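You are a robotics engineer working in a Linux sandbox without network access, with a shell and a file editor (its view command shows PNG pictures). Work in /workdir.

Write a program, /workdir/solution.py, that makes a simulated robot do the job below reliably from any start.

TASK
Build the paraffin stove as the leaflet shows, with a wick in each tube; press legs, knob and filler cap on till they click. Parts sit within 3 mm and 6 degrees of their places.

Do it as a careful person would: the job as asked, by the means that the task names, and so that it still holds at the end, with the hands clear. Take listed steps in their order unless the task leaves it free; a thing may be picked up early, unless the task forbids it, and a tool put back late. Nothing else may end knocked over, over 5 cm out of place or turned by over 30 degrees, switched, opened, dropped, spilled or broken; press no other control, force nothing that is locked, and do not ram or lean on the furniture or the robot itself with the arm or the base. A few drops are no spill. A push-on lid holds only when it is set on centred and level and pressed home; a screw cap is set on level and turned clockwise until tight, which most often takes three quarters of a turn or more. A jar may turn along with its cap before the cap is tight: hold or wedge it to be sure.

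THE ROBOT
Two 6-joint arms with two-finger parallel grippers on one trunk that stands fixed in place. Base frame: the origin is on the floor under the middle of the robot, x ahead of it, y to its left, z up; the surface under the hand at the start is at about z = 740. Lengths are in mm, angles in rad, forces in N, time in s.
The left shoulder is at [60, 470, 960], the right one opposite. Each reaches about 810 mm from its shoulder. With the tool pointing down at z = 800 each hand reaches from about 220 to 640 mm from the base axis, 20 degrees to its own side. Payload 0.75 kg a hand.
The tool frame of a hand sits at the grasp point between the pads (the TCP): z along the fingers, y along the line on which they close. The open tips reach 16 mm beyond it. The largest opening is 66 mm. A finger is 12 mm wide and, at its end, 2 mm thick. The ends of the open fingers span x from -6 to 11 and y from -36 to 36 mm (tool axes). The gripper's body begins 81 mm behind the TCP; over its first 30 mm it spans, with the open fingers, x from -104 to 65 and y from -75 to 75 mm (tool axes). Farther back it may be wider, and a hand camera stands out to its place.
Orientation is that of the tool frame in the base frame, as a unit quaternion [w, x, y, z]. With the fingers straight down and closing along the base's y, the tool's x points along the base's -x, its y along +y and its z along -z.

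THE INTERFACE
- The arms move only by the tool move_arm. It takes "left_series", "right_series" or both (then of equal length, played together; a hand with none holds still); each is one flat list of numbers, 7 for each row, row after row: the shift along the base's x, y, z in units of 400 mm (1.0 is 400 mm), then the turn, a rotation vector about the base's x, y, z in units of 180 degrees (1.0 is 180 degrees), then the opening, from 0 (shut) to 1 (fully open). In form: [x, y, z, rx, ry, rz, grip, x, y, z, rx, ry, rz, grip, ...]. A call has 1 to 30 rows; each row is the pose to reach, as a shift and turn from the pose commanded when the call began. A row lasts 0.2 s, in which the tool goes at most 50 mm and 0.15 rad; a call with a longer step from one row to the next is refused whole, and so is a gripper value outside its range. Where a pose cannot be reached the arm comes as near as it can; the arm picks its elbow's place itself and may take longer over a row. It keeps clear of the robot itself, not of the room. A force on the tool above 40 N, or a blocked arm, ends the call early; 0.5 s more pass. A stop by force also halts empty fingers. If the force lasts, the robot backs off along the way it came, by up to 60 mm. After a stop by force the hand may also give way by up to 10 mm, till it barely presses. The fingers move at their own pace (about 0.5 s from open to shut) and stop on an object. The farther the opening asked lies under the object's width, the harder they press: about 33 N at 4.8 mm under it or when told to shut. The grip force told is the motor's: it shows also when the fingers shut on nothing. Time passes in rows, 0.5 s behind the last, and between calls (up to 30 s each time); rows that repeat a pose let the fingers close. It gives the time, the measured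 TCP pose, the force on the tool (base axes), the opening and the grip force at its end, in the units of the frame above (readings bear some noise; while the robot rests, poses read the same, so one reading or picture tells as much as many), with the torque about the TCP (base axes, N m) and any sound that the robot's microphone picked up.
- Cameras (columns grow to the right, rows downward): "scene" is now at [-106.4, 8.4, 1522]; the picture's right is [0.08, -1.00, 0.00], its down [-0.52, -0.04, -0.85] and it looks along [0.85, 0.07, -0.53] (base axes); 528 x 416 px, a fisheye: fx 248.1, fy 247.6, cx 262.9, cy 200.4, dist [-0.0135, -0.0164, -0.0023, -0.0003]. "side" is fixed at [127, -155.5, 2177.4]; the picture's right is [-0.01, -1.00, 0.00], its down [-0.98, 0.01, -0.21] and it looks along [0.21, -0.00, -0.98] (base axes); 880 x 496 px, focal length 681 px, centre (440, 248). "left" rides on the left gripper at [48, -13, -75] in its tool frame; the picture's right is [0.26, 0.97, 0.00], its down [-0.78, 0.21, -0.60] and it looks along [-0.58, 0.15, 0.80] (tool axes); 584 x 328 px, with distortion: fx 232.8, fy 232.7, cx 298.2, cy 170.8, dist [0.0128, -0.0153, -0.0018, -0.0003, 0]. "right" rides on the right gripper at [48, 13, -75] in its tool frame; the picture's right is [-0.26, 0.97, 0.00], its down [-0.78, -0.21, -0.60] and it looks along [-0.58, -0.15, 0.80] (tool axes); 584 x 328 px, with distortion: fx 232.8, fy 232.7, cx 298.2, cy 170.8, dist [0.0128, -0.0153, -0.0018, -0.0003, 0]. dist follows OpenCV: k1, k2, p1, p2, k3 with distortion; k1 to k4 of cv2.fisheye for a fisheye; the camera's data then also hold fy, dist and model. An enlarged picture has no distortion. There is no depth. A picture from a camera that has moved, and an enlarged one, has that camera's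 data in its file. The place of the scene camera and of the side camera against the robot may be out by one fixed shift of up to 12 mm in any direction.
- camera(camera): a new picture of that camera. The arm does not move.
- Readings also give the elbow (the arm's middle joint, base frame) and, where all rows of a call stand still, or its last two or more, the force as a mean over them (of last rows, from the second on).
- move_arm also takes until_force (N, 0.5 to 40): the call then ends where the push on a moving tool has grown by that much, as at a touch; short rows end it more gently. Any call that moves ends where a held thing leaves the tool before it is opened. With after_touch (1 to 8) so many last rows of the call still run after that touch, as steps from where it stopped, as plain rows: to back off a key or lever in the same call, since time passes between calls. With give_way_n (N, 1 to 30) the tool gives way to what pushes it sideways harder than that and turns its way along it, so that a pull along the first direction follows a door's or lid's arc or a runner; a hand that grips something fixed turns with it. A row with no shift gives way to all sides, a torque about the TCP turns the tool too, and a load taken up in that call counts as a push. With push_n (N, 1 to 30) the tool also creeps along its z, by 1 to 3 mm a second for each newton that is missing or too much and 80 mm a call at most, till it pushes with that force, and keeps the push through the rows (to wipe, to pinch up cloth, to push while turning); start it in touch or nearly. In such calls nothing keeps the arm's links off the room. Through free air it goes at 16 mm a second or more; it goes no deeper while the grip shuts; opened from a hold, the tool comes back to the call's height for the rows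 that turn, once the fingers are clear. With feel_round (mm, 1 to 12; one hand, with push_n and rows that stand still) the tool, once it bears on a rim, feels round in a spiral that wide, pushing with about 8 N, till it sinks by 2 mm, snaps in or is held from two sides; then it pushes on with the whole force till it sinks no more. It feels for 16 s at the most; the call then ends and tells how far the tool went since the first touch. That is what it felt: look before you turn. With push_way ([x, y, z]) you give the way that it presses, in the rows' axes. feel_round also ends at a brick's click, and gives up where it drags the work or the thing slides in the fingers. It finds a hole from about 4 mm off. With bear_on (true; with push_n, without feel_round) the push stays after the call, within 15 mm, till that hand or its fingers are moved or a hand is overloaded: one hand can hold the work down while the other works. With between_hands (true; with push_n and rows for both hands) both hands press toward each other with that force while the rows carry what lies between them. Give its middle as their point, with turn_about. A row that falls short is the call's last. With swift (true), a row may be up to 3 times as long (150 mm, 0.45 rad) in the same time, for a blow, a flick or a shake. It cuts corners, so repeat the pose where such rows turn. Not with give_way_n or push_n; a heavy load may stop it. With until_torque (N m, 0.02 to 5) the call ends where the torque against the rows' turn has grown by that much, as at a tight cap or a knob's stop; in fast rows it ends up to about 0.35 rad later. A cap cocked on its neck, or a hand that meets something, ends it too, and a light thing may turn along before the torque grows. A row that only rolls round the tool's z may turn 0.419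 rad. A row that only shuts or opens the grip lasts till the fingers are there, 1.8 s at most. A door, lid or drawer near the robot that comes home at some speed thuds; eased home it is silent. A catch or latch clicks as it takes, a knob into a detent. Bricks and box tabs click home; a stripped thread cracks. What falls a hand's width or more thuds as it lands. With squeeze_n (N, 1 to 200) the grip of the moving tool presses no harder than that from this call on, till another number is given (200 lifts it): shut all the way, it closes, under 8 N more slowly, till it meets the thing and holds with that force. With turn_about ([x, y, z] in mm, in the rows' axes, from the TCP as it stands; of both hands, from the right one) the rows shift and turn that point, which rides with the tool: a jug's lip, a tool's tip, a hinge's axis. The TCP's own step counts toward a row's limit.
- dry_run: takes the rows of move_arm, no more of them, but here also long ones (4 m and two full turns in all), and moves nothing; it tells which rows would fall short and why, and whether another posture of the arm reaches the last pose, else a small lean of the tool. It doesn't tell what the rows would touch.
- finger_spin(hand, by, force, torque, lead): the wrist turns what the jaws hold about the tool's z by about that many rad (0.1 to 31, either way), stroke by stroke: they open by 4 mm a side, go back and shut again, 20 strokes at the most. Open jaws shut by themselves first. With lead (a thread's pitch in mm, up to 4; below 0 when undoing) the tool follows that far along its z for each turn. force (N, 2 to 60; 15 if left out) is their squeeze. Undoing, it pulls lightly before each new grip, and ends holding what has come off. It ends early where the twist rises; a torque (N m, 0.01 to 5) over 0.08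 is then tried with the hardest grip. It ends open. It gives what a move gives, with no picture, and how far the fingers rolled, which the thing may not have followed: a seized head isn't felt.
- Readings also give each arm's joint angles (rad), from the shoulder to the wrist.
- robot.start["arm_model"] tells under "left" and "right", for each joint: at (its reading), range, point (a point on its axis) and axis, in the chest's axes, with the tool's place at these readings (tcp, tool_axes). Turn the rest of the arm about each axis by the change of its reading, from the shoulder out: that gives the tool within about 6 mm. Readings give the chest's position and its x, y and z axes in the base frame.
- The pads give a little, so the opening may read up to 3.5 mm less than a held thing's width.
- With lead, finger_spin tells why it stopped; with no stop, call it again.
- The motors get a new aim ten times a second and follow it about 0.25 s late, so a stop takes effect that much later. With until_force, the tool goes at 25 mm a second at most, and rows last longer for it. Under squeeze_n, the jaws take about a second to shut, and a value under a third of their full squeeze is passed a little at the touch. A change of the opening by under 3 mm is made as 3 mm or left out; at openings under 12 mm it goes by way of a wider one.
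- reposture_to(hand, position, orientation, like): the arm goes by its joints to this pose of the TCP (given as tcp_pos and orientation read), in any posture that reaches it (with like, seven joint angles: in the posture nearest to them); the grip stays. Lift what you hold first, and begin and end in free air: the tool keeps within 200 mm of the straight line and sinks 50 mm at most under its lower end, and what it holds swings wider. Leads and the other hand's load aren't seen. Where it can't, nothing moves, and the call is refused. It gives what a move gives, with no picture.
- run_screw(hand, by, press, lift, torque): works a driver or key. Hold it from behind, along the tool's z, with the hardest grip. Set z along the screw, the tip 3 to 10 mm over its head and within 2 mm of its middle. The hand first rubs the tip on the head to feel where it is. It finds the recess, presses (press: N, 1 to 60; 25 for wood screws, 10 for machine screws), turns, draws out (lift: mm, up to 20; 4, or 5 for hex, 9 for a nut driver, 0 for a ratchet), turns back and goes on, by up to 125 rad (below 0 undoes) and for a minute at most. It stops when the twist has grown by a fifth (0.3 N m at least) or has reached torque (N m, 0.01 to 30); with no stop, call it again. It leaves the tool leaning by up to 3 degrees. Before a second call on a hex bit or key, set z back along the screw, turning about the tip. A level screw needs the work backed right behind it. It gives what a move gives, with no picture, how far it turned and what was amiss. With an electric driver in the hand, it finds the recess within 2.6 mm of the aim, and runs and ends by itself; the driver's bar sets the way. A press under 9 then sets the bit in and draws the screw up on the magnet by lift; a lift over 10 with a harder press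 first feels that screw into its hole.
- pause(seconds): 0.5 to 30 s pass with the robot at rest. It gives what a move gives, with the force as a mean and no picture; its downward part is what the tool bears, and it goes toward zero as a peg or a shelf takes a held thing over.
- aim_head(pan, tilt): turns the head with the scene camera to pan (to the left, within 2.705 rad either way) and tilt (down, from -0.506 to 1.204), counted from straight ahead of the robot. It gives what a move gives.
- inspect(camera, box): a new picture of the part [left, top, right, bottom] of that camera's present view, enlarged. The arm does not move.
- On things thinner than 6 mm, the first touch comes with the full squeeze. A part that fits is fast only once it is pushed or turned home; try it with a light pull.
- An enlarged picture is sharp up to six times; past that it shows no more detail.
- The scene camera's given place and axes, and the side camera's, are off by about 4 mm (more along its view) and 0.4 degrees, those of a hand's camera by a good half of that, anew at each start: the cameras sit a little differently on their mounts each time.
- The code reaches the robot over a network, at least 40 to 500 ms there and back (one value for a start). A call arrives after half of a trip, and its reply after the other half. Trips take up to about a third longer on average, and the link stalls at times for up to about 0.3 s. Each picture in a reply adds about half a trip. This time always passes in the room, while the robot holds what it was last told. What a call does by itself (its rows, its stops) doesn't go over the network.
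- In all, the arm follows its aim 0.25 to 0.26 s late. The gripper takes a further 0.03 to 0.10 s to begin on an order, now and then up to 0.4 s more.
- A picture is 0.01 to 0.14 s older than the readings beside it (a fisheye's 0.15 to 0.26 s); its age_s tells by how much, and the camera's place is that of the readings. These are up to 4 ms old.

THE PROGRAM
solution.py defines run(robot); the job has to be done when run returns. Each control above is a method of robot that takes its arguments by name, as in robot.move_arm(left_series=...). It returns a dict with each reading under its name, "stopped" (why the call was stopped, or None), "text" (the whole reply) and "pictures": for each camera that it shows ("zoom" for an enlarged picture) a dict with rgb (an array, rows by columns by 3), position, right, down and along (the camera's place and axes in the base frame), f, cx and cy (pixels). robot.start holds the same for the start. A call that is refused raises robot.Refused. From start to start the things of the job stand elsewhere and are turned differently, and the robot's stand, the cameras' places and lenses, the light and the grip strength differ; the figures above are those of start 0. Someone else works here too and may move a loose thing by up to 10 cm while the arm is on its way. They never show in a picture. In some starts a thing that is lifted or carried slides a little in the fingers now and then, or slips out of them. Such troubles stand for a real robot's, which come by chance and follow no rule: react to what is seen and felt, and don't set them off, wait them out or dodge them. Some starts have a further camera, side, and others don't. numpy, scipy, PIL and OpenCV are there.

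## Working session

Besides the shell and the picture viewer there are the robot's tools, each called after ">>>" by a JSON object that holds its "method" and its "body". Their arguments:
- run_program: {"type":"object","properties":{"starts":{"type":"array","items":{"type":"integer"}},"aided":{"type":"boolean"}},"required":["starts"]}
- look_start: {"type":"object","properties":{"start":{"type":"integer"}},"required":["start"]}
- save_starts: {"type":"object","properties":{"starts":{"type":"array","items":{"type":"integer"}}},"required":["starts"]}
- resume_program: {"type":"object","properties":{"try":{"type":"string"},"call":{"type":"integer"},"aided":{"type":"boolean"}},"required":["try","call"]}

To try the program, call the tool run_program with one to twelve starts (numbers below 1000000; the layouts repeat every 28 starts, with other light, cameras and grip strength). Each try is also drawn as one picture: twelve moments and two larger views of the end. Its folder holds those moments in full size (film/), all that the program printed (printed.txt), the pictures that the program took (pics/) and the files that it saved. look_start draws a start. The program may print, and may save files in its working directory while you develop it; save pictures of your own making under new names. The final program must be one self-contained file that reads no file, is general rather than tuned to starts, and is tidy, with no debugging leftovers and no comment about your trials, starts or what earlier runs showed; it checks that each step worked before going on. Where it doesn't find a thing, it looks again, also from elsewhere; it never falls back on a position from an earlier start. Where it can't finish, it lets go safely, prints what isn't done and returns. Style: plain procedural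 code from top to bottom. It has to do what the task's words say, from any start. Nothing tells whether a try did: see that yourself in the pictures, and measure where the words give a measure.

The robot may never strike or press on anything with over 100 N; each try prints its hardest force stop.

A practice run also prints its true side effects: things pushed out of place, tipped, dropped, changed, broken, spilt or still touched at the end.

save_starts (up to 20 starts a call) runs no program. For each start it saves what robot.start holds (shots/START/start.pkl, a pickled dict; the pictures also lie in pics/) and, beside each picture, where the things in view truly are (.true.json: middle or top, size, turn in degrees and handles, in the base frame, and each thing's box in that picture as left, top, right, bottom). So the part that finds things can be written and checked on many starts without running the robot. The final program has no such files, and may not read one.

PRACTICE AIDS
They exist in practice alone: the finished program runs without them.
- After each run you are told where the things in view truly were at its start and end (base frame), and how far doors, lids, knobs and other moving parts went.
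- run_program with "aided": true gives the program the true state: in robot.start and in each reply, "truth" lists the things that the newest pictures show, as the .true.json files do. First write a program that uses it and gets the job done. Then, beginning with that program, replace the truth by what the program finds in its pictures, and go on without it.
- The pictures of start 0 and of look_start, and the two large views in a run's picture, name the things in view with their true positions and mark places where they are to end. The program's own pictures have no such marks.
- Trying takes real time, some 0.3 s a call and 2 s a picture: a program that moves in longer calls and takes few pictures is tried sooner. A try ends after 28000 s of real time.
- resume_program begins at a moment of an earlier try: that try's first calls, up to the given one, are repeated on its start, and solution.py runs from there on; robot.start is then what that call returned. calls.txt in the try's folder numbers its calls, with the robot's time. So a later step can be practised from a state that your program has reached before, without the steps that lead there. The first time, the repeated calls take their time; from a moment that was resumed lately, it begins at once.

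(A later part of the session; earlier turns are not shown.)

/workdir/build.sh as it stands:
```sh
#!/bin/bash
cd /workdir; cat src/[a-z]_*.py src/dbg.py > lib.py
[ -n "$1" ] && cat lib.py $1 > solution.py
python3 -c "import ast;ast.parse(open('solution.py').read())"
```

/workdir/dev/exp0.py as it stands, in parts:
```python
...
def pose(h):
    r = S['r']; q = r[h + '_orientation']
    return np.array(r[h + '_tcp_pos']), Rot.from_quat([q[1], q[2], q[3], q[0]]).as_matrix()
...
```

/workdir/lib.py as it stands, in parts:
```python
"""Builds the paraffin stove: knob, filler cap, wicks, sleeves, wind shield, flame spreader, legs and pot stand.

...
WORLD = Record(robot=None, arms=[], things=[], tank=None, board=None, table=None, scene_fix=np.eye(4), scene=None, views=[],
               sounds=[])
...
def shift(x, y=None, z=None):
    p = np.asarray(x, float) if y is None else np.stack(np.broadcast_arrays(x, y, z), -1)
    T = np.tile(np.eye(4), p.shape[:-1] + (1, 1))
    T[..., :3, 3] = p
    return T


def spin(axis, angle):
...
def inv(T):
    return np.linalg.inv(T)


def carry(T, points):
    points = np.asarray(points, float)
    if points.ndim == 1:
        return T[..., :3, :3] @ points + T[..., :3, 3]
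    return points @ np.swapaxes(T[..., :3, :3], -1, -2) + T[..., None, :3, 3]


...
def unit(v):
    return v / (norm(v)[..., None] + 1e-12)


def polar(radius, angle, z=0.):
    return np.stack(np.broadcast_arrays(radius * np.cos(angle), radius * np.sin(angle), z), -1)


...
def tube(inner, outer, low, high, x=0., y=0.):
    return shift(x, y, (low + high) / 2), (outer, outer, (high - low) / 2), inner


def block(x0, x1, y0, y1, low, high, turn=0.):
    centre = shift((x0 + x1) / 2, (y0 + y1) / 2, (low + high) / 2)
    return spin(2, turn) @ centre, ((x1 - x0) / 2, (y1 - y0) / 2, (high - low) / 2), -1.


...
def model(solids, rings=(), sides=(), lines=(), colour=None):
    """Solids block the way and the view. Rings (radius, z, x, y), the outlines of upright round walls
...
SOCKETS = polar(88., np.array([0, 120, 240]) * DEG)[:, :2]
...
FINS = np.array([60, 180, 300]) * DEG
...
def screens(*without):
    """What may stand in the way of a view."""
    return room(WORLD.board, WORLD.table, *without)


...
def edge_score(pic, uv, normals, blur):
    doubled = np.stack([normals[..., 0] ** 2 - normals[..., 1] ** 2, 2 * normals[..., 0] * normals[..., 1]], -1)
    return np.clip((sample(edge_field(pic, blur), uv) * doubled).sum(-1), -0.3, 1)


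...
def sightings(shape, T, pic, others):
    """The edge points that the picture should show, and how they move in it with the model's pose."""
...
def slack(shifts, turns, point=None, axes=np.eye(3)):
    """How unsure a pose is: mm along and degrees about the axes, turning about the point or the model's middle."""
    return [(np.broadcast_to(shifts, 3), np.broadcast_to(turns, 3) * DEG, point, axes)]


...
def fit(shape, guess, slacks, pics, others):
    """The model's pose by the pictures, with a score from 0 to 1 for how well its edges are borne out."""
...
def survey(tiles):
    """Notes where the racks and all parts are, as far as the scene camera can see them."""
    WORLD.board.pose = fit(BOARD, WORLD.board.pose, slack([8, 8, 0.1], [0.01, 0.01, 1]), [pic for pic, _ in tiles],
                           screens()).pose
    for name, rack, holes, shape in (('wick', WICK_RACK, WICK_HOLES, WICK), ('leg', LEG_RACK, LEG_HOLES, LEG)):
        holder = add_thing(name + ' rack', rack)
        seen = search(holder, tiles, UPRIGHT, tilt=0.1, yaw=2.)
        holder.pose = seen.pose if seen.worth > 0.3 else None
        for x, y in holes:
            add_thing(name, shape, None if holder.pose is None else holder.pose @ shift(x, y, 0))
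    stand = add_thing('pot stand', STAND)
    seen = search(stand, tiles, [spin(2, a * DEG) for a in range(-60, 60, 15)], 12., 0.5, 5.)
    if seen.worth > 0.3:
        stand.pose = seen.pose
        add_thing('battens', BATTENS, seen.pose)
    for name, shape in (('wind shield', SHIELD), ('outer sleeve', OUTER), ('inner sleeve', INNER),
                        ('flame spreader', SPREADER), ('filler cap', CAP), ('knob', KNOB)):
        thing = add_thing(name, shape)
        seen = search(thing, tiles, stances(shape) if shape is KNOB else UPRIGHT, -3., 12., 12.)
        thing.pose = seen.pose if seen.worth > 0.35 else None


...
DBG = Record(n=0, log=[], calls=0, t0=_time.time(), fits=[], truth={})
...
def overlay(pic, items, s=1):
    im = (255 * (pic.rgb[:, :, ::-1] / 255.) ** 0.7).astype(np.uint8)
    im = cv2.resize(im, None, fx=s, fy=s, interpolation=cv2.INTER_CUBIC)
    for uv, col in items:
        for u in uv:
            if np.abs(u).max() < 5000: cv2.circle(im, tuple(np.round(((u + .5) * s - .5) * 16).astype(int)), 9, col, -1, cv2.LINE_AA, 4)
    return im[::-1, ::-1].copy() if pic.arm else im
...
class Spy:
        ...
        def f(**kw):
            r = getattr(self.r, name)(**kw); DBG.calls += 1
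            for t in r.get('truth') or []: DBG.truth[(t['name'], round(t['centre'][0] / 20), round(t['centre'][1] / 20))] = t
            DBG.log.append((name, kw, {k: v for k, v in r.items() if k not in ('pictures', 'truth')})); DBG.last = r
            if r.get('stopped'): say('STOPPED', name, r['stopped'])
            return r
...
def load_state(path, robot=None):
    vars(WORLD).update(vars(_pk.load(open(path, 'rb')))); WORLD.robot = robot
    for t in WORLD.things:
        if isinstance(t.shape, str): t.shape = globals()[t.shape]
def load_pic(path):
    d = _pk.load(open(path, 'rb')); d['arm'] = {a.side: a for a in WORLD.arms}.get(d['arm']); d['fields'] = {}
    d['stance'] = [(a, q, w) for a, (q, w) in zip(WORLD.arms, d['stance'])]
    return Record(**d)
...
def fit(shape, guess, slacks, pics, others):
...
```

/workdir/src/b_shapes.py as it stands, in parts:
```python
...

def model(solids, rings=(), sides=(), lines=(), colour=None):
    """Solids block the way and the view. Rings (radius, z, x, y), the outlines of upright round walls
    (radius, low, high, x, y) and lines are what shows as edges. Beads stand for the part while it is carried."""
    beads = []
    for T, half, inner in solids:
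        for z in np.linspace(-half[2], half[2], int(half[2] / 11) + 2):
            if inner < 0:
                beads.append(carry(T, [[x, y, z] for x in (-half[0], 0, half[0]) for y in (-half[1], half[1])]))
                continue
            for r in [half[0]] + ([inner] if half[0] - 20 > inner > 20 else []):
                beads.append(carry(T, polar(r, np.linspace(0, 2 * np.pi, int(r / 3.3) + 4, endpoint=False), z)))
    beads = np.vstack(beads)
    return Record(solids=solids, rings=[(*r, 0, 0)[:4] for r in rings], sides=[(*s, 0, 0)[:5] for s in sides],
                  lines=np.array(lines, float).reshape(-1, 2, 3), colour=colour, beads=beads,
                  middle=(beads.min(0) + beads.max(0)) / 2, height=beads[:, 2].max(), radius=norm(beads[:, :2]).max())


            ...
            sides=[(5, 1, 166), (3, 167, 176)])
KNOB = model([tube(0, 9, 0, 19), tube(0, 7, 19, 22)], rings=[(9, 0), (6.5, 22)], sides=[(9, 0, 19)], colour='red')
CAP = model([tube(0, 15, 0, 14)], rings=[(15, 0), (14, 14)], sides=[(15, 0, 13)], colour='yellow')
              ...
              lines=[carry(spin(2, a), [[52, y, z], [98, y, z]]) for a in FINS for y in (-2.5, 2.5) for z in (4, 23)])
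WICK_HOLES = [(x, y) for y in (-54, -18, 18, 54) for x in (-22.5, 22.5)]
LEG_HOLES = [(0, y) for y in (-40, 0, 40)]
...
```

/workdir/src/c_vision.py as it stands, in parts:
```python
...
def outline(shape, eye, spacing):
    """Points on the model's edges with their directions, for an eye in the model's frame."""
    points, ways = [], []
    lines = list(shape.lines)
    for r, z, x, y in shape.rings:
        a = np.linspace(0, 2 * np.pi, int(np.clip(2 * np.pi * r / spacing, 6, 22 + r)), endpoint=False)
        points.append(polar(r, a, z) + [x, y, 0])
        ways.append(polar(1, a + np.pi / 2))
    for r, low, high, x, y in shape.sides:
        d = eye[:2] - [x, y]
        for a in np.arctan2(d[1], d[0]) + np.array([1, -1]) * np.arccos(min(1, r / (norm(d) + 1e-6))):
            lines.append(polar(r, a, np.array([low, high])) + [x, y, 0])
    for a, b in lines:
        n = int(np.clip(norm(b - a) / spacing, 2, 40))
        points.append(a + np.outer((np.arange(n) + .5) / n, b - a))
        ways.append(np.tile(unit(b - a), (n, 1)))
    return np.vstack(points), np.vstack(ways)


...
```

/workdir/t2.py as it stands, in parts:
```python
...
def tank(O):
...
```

View /workdir/pics/a.png

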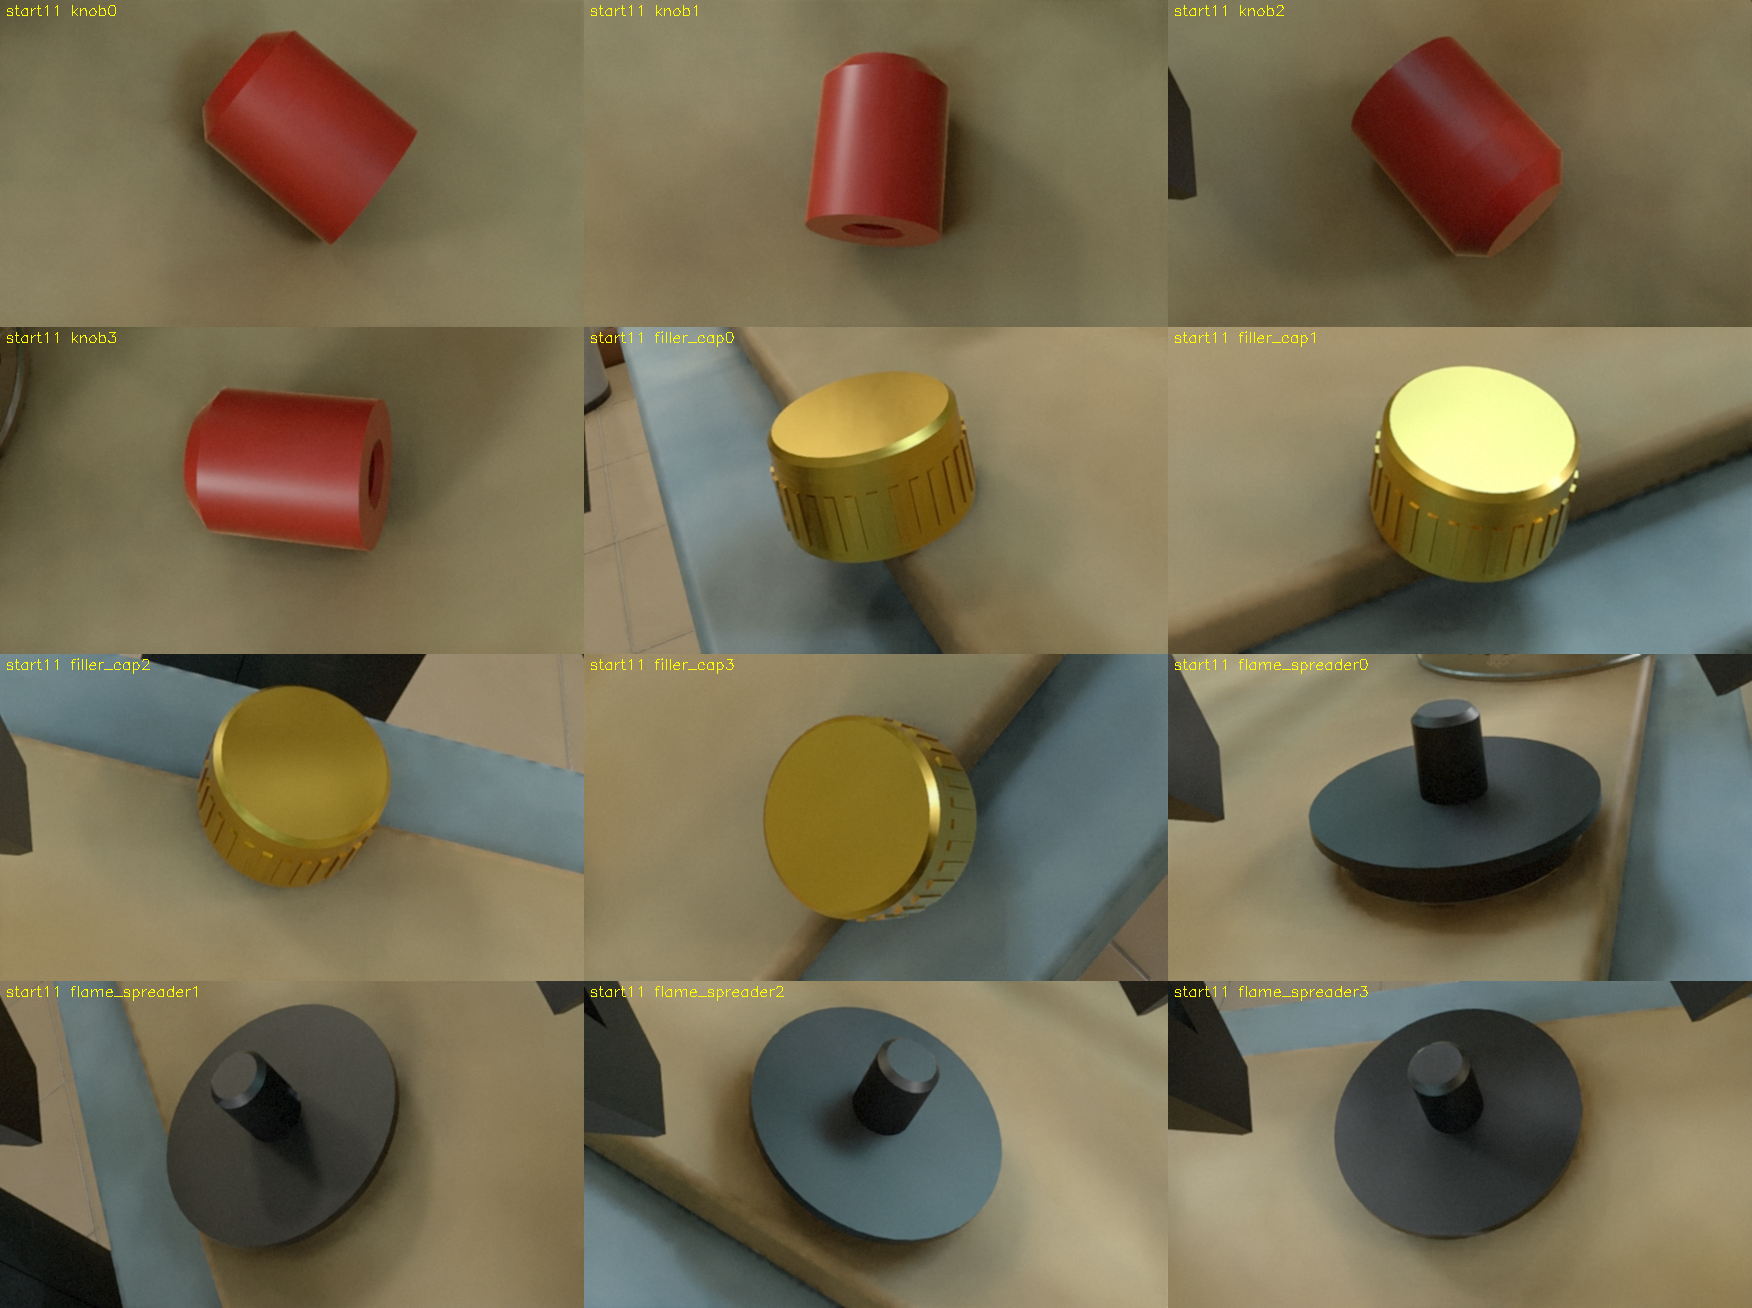

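```bash
cd /workdir; cat > t8.py <<'E'
from lib import *
import sys
from scipy.optimize import minimize
DBG.quiet=True
D='runs/013_start11/'; load_state(D+'found.state')
def knob(p):
    r,h,h1,r1,rb=p
    return model([tube(0,r,0,h1),tube(0,r1,h1,h)],rings=[(r,0),(r1,h),(rb,0),(r,h1)],sides=[(r,0,h1)],colour='red')
def cap(p):
    r,h,h1,r1,r2=p
    return model([tube(0,r,0,h1),tube(0,r1,h1,h)],rings=[(r2,0),(r1,h),(r,h1)],sides=[(r+.2,0,h1)],colour='yellow')
def spr(p):
    r,z0,z1,rs,rk,zk,rt,h=p
    return model([tube(0,rs,0,z0),tube(0,r,z0,z1),tube(0,rk,z1,zk),tube(0,rt,zk,h)],rings=[(r,z0),(r,z1),(rs,0),(rk,z1),(rk,zk),(rt,h)],sides=[(rk,z1,zk)])
def slv(p):
    r,ri,h,rs,rb=p
    return model([tube(ri,rs,0,h)],rings=[(r,h-1),(ri,h-1),(rb,1)],sides=[(rs,4,h-4)])
def stand(p):
    ro,ri,t,rh,f0,f1,w,h=p
    return model([tube(ri,ro,0,t)]+[block(f0,f1,-w,w,t,h,a) for a in FINS],rings=[(ro,t),(ri,t),(ro,0),(ri,0)]+[(rh,t,*q) for q in SOCKETS],
      lines=[carry(spin(2,a),[[max(f0,ri) if z==t else f0,y,z],[f1,y,z]]) for a in FINS for y in (-w,w) for z in (t,h)]+[carry(spin(2,a),[[f,y,t],[f,y,h]]) for a in FINS for y in (-w,w) for f in (f0,f1)])
J={'knob':(knob,[9,23,20,6,3.7]),'filler cap':(cap,[14.5,16,14.7,13,14.5]),'flame spreader':(spr,[29.5,6,9,25,6.5,26.5,5,28]),
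   'inner sleeve':(slv,[29,26.8,85,28,29]),'outer sleeve':(slv,[50,47.8,90,49,50]),'pot stand':(stand,[100,55,4,3.8,48,98,2.5,23])}
ims=[]
for name in sys.argv[1:]:
    t=[t for t in WORLD.things if t.name==name][0]; f,p=J[name]; p=np.array(p,float)
    P=[load_pic(D+name.replace(' ','_')+f'{k}.pic') for k in range(4)]
    for q in P: q.doubt=0.8
    G=[t.pose]+([t.pose@shift(0,0,22)@spin(0,np.pi)] if name=='knob' else [])
    r=max([fit(f(p),g,slack(4,[8,8,8 if name in('knob',) else 2]),P,screens(t)) for g in G],key=lambda r:r.score); print(name,r.score)
    for it in range(4):
        T=r.pose; sh=[s.slip*r.x[6+2*i:8+2*i] for i,s in enumerate(r.seen)]
        def sc(p,blur):
            S=[sightings(f(p),T,q,screens(t)) for q in P]
            return np.concatenate([edge_score(s.pic,s.uv+d,s.normals,blur) for s,d in zip(S,sh)]).mean()
        for j in range(len(p)):
            c=np.arange(-4,5)*[.35,.2,.12,.08][it]; v=[sc(p+d*np.eye(len(p))[j],[3,3,1.5,1.5][it]) for d in c]; p[j]+=c[np.argmax(v)]
        r=fit(f(p),T,slack(1,2),P,screens(t)); print('  ',p,round(r.score,2),(inv(WORLD.tank.pose)@r.pose)[:3,3],r.pose[:3,2],r.x[6:]*.8)
    ims+=[overlay(s.pic,[(s.uv+s.A@r.x,(255,255,0))]) for s in r.seen[:3]]
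cv2.imwrite('pics/a.png',np.vstack([np.hstack([i[:327] for i in ims[k:k+3]]) for k in range(0,len(ims),3)]))
E
python3 t8.py knob 'filler cap' 'flame spreader' 'inner sleeve' 'outer sleeve' 'pot stand'; python3 -c "
import cv2;i=cv2.imread('pics/a.png');cv2.imwrite('pics/b.png',i[654:])"
```

```text
knob 0.6153208251638116
   [ 9.   23.   20.    5.65  2.3 ] 0.68 [  15.83 -190.38   14.21] [-1.    0.08  0.01] [ 1.39 -1.29 -1.44 -0.48  0.15 -1.69 -0.55 -0.43]
   [ 9.   23.   20.2   5.85  1.7 ] 0.6 [  15.89 -189.86   14.09] [-1.    0.09  0.02] [ 0.24  0.02 -0.87 -0.55 -0.28 -1.31 -0.51 -0.97]
   [ 9.   23.   20.2   5.85  2.06] 0.71 [  15.66 -190.24   14.48] [-1.    0.08  0.01] [ 1.32 -1.69 -1.32 -0.85  0.29 -1.39 -0.87 -0.69]
   [ 9.   23.08 20.2   5.85  2.06] 0.71 [  15.77 -190.28   14.28] [-1.    0.08  0.01] [ 1.31 -1.53 -1.33 -0.74  0.22 -1.49 -0.76 -0.59]
filler cap 0.6106041379037273
   [14.15 16.   15.05 13.7  14.5 ] 0.67 [-203.38   -9.26    0.46] [0.01 0.01 1.  ] [-0.23 -0.1  -0.04 -0.08  0.48 -0.08 -0.4   0.24]
   [14.35 16.   14.65 13.7  14.5 ] 0.74 [-203.29   -9.89    0.7 ] [-0.    0.01  1.  ] [-0.35  0.04  0.45 -0.4  -0.06 -0.24 -0.08  0.06]
   [14.47 16.   14.77 13.58 14.5 ] 0.78 [-203.57   -9.33    0.57] [0. 0. 1.] [-0.39 -0.02  0.26  0.04  0.56 -0.28 -0.25  0.61]
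   [14.39 16.   14.77 13.58 14.5 ] 0.78 [-203.58   -9.29    0.39] [0.01 0.   1.  ] [-0.26  0.1   0.12  0.13  0.46 -0.21 -0.16  0.53]
flame spreader 0.5345311428068229
   [29.5   7.05  9.   25.    6.85 25.45  5.35 27.3 ] 0.77 [-172.66 -199.72    1.23] [-0. -0.  1.] [-0.29  0.69 -0.32  0.11  0.06  0.38  0.01  0.18]
   [29.5   7.05  9.   24.8   6.85 24.85  5.55 26.9 ] 0.82 [-172.69 -199.71    1.44] [-0.  0.  1.] [-0.29  0.44 -0.42  0.04  0.05  0.31  0.01  0.08]
   [29.5   6.81  9.12 24.92  6.85 25.09  5.55 26.78] 0.83 [-172.63 -199.64    1.47] [-0. -0.  1.] [-0.38  0.43 -0.4  -0.04  0.07  0.2   0.04  0.12]
   [29.42  6.65  9.12 24.92  6.93 25.17  5.47 26.78] 0.84 [-172.69 -199.72    1.57] [-0.  0.  1.] [-0.31  0.31 -0.47  0.    0.14  0.23 -0.05  0.  ]
inner sleeve 0.7127437054087479
   [28.3  27.5  85.   27.65 28.3 ] 0.74 [ -69.07 -175.96    0.24] [-0.01  0.01  1.  ] [ 0.57 -0.87 -0.17 -0.49 -0.55 -0.33  0.08  0.65]
   [28.1  27.3  85.2  27.45 28.3 ] 0.74 [ -69.06 -176.21   -0.18] [0.   0.01 1.  ] [ 0.8  -0.57 -0.46 -0.12 -0.15 -0.2   0.06  0.63]
   [28.34 27.06 85.2  27.57 28.3 ] 0.77 [ -69.05 -176.41   -0.39] [-0.01  0.01  1.  ] [ 0.73 -0.15 -0.7   0.09  0.57 -0.27 -0.45 -0.2 ]
   [28.34 27.06 85.2  27.57 28.22] 0.77 [ -69.12 -176.46   -0.39] [-0.01  0.01  1.  ] [ 0.81 -0.13 -0.79  0.04  0.54 -0.26 -0.56 -0.18]
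outer sleeve 0.7553381759700305
   [48.6  48.5  90.   48.65 49.3 ] 0.77 [-159.42 -355.34   -1.2 ] [-0.01  0.01  1.  ] [-0.93  0.21  0.   -0.37  0.15  1.22 -0.66  0.48]
   [48.2  48.1  90.2  48.45 48.9 ] 0.8 [-159.24 -354.25   -0.83] [-0.01 -0.01  1.  ] [-1.76  0.26 -1.15  0.63 -0.5   1.02 -0.24  0.72]
   [48.08 47.98 90.2  48.45 48.78] 0.78 [-159.26 -354.56    0.06] [-0.02 -0.01  1.  ] [-0.82  0.46 -0.63 -0.18  0.42  1.28  0.36  0.1 ]
   [48.16 47.98 90.12 48.53 48.78] 0.78 [-159.52 -354.81   -1.25] [-0.  0.  1.] [-0.3   0.06  0.03  0.01 -0.03  1.22 -0.49  0.68]
pot stand 0.6816306736139571
   [99.65 56.05  4.    3.1  46.6  97.65  2.5  23.  ] 0.72 [ 25.07 255.17  11.67] [-0.  0.  1.] [-0.59 -0.25 -0.03 -0.3  -0.12 -0.09 -0.44 -1.09]
   [99.65 56.05  3.8   2.9  47.   97.45  2.7  23.2 ] 0.74 [ 25.14 254.98  11.62] [-0.  0.  1.] [-0.83 -0.07 -0.09 -0.01 -0.08  0.1  -0.57 -1.04]
   [99.89 56.05  3.8   3.38 46.64 97.57  2.94 23.56] 0.76 [ 25.14 255.23  11.37] [-0.  0.  1.] [-0.9   0.28 -0.12 -0.07 -0.37  0.03 -0.43 -0.81]
   [99.89 56.05  3.8   3.62 46.64 97.41  2.94 23.48] 0.76 [ 25.11 255.29  11.39] [-0.  0.  1.] [-0.88  0.29 -0.13 -0.13 -0.42 -0.01 -0.36 -0.79]
```

View /workdir/pics/b.png

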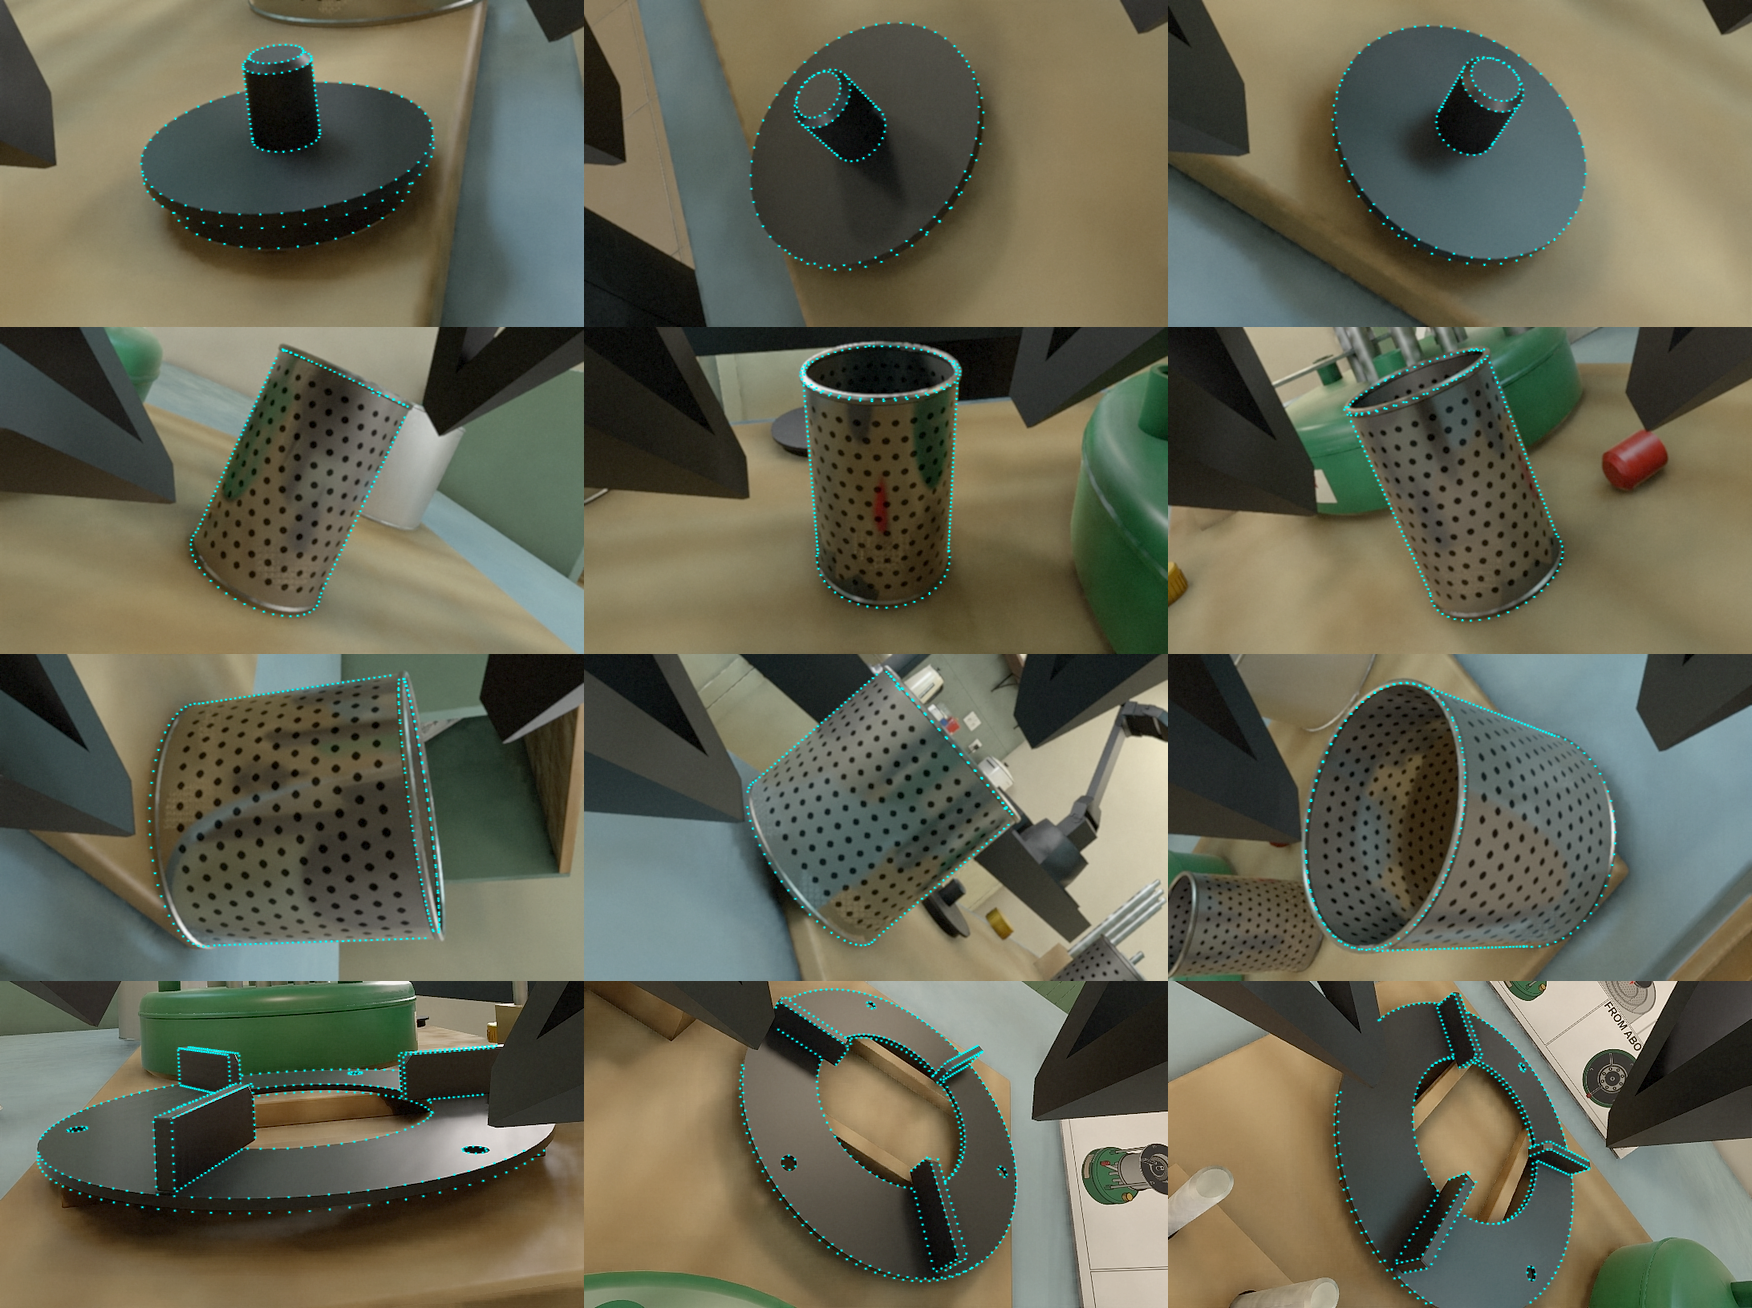

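```bash
cd /workdir; python3 - <<'E'
s=open('src/b_shapes.py').read()
s=s.replace("def model(solids, rings=(), sides=(), lines=(), colour=None):","def model(solids, rings=(), sides=(), lines=(), wires=(), colour=None):")
s=s.replace('''    (radius, low, high, x, y) and lines are what shows as edges. Beads stand for the part while it is carried."""''','''    (radius, low, high, x, y), lines and rolled rims (radius, z) are what shows as edges. Beads stand for the
    part while it is carried."""''')
s=s.replace("colour=colour, beads=beads,","wires=wires, colour=colour, beads=beads,")
a=s.index("KNOB = model("); b=s.index("WICK_HOLES")
s=s[:a]+'''KNOB = model([tube(0, 9.5, 0, 21), tube(0, 6.3, 21, 24)], rings=[(9.5, 0), (9.5, 21), (6.3, 24), (4, 0)],
             sides=[(9.5, 0, 21)], colour='red')
CAP = model([tube(0, 14.5, 0, 14.8), tube(0, 13.6, 14.8, 16)], rings=[(14.5, 0), (14.5, 14.8), (13.6, 16)],
            sides=[(14.6, 0, 14.8)], colour='yellow')
INNER, OUTER, SHIELD = (model([tube(r - 0.6, r + 0.2, 0, h - 1)], sides=[(r, 4, h - 4)], wires=[(r, 1.2), (r, h - 1.2)])
                        for r, h in ((27.6, 85), (48.6, 90), (69.2, 92)))
SPREADER = model([tube(0, 25, 0, 8), tube(0, 29.5, 8, 10.4), tube(0, 7, 10.4, 26.4), tube(0, 5.5, 26.4, 28)],
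                 rings=[(25, 1.2), (29.5, 8), (29.5, 10.4), (7, 10.4), (7, 26.4), (5.5, 28)], sides=[(7, 11, 26)])
STAND = model([tube(56, 100, 0, 4)] + [block(46.5, 97.5, -3, 3, 4, 23.5, a) for a in FINS],
              rings=[(100, 4), (56, 4), (100, 0), (56, 0)] + [(3.6, 4, *p) for p in SOCKETS],
              lines=[carry(spin(2, a), [[x, y, z], [97.5, y, z]])
                     for a in FINS for y in (-3, 3) for x, z in ((56, 4), (46.5, 23.5))]
              + [carry(spin(2, a), [[x, y, 4], [x, y, 23.5]]) for a in FINS for y in (-3, 3) for x in (46.5, 97.5)])
'''+s[b:]
open('src/b_shapes.py','w').write(s)
s=open('src/c_vision.py').read()
s=s.replace('''    for r, low, high, x, y in shape.sides:''','''    for r, z in shape.wires:
        a = np.linspace(0, 2 * np.pi, int(np.clip(2 * np.pi * r / spacing, 6, 22 + r)), endpoint=False)
        across = 1.2 * unit(np.cross(polar(1, a + np.pi / 2), polar(r, a, z) - eye))
        points += [polar(r, a, z) + across, polar(r, a, z) - across]
        ways += [polar(1, a + np.pi / 2)] * 2
    for r, low, high, x, y in shape.sides:''')
open('src/c_vision.py','w').write(s)
s=open('t8.py').read()
s=s.replace("q.doubt=0.8","q.doubt=0.25").replace("[9,23,20,6,3.7]","[9.5,24,21,6.3,4]").replace("r.x[6:]*.8","r.x[6:]*.25")
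s=s.replace('''    r,ri,h,rs,rb=p
    return model([tube(ri,rs,0,h)],rings=[(r,h-1),(ri,h-1),(rb,1)],sides=[(rs,4,h-4)])''','''    r,h,rs=p
    return model([tube(r-.6,r+.2,0,h-1)],wires=[(r,h-1.2),(r,1.2)],sides=[(rs,4,h-4)])''').replace("[29,26.8,85,28,29]","[27.6,85,27.6]").replace("[50,47.8,90,49,50]","[48.6,90,48.6]")
s=s.replace("    r=max([fit(f(p),g,","    G=[shift(0,0,WORLD.tank.pose[2,3]+9.5-carry(g,KNOB.middle)[2])@g for g in G] if name=='knob' else G\n    r=max([fit(f(p),g,")
open('t8.py','w').write(s)
E
./build.sh; python3 t8.py knob 'inner sleeve' 'outer sleeve' | awk 'NR%5==1||NR%5==0'; python3 -c "
import cv2;i=cv2.imread('pics/a.png');cv2.imwrite('pics/b.png',i[:654])"
```

```text
knob 0.8064781874963634
   [ 9.38 24.04 21.08  6.35  4.24] 0.83 [  16.42 -189.6    10.53] [-1.    0.09 -0.01] [ 0.07 -0.3  -0.23  0.24  0.06  0.14  0.04  0.06]
inner sleeve 0.7342261374612034
   [27.47 84.17 25.44] 0.74 [ -69.23 -175.52    1.43] [-0.01  0.    1.  ] [ 0.06  0.16  0.    0.16 -0.07 -0.34  0.15  0.02]
outer sleeve 0.7697225679242186
   [48.23 88.46 47.64] 0.83 [-159.89 -355.85    2.  ] [0.   0.01 1.  ] [ 0.05  0.05  0.31 -0.31 -0.22  0.69 -0.42 -0.09]
```

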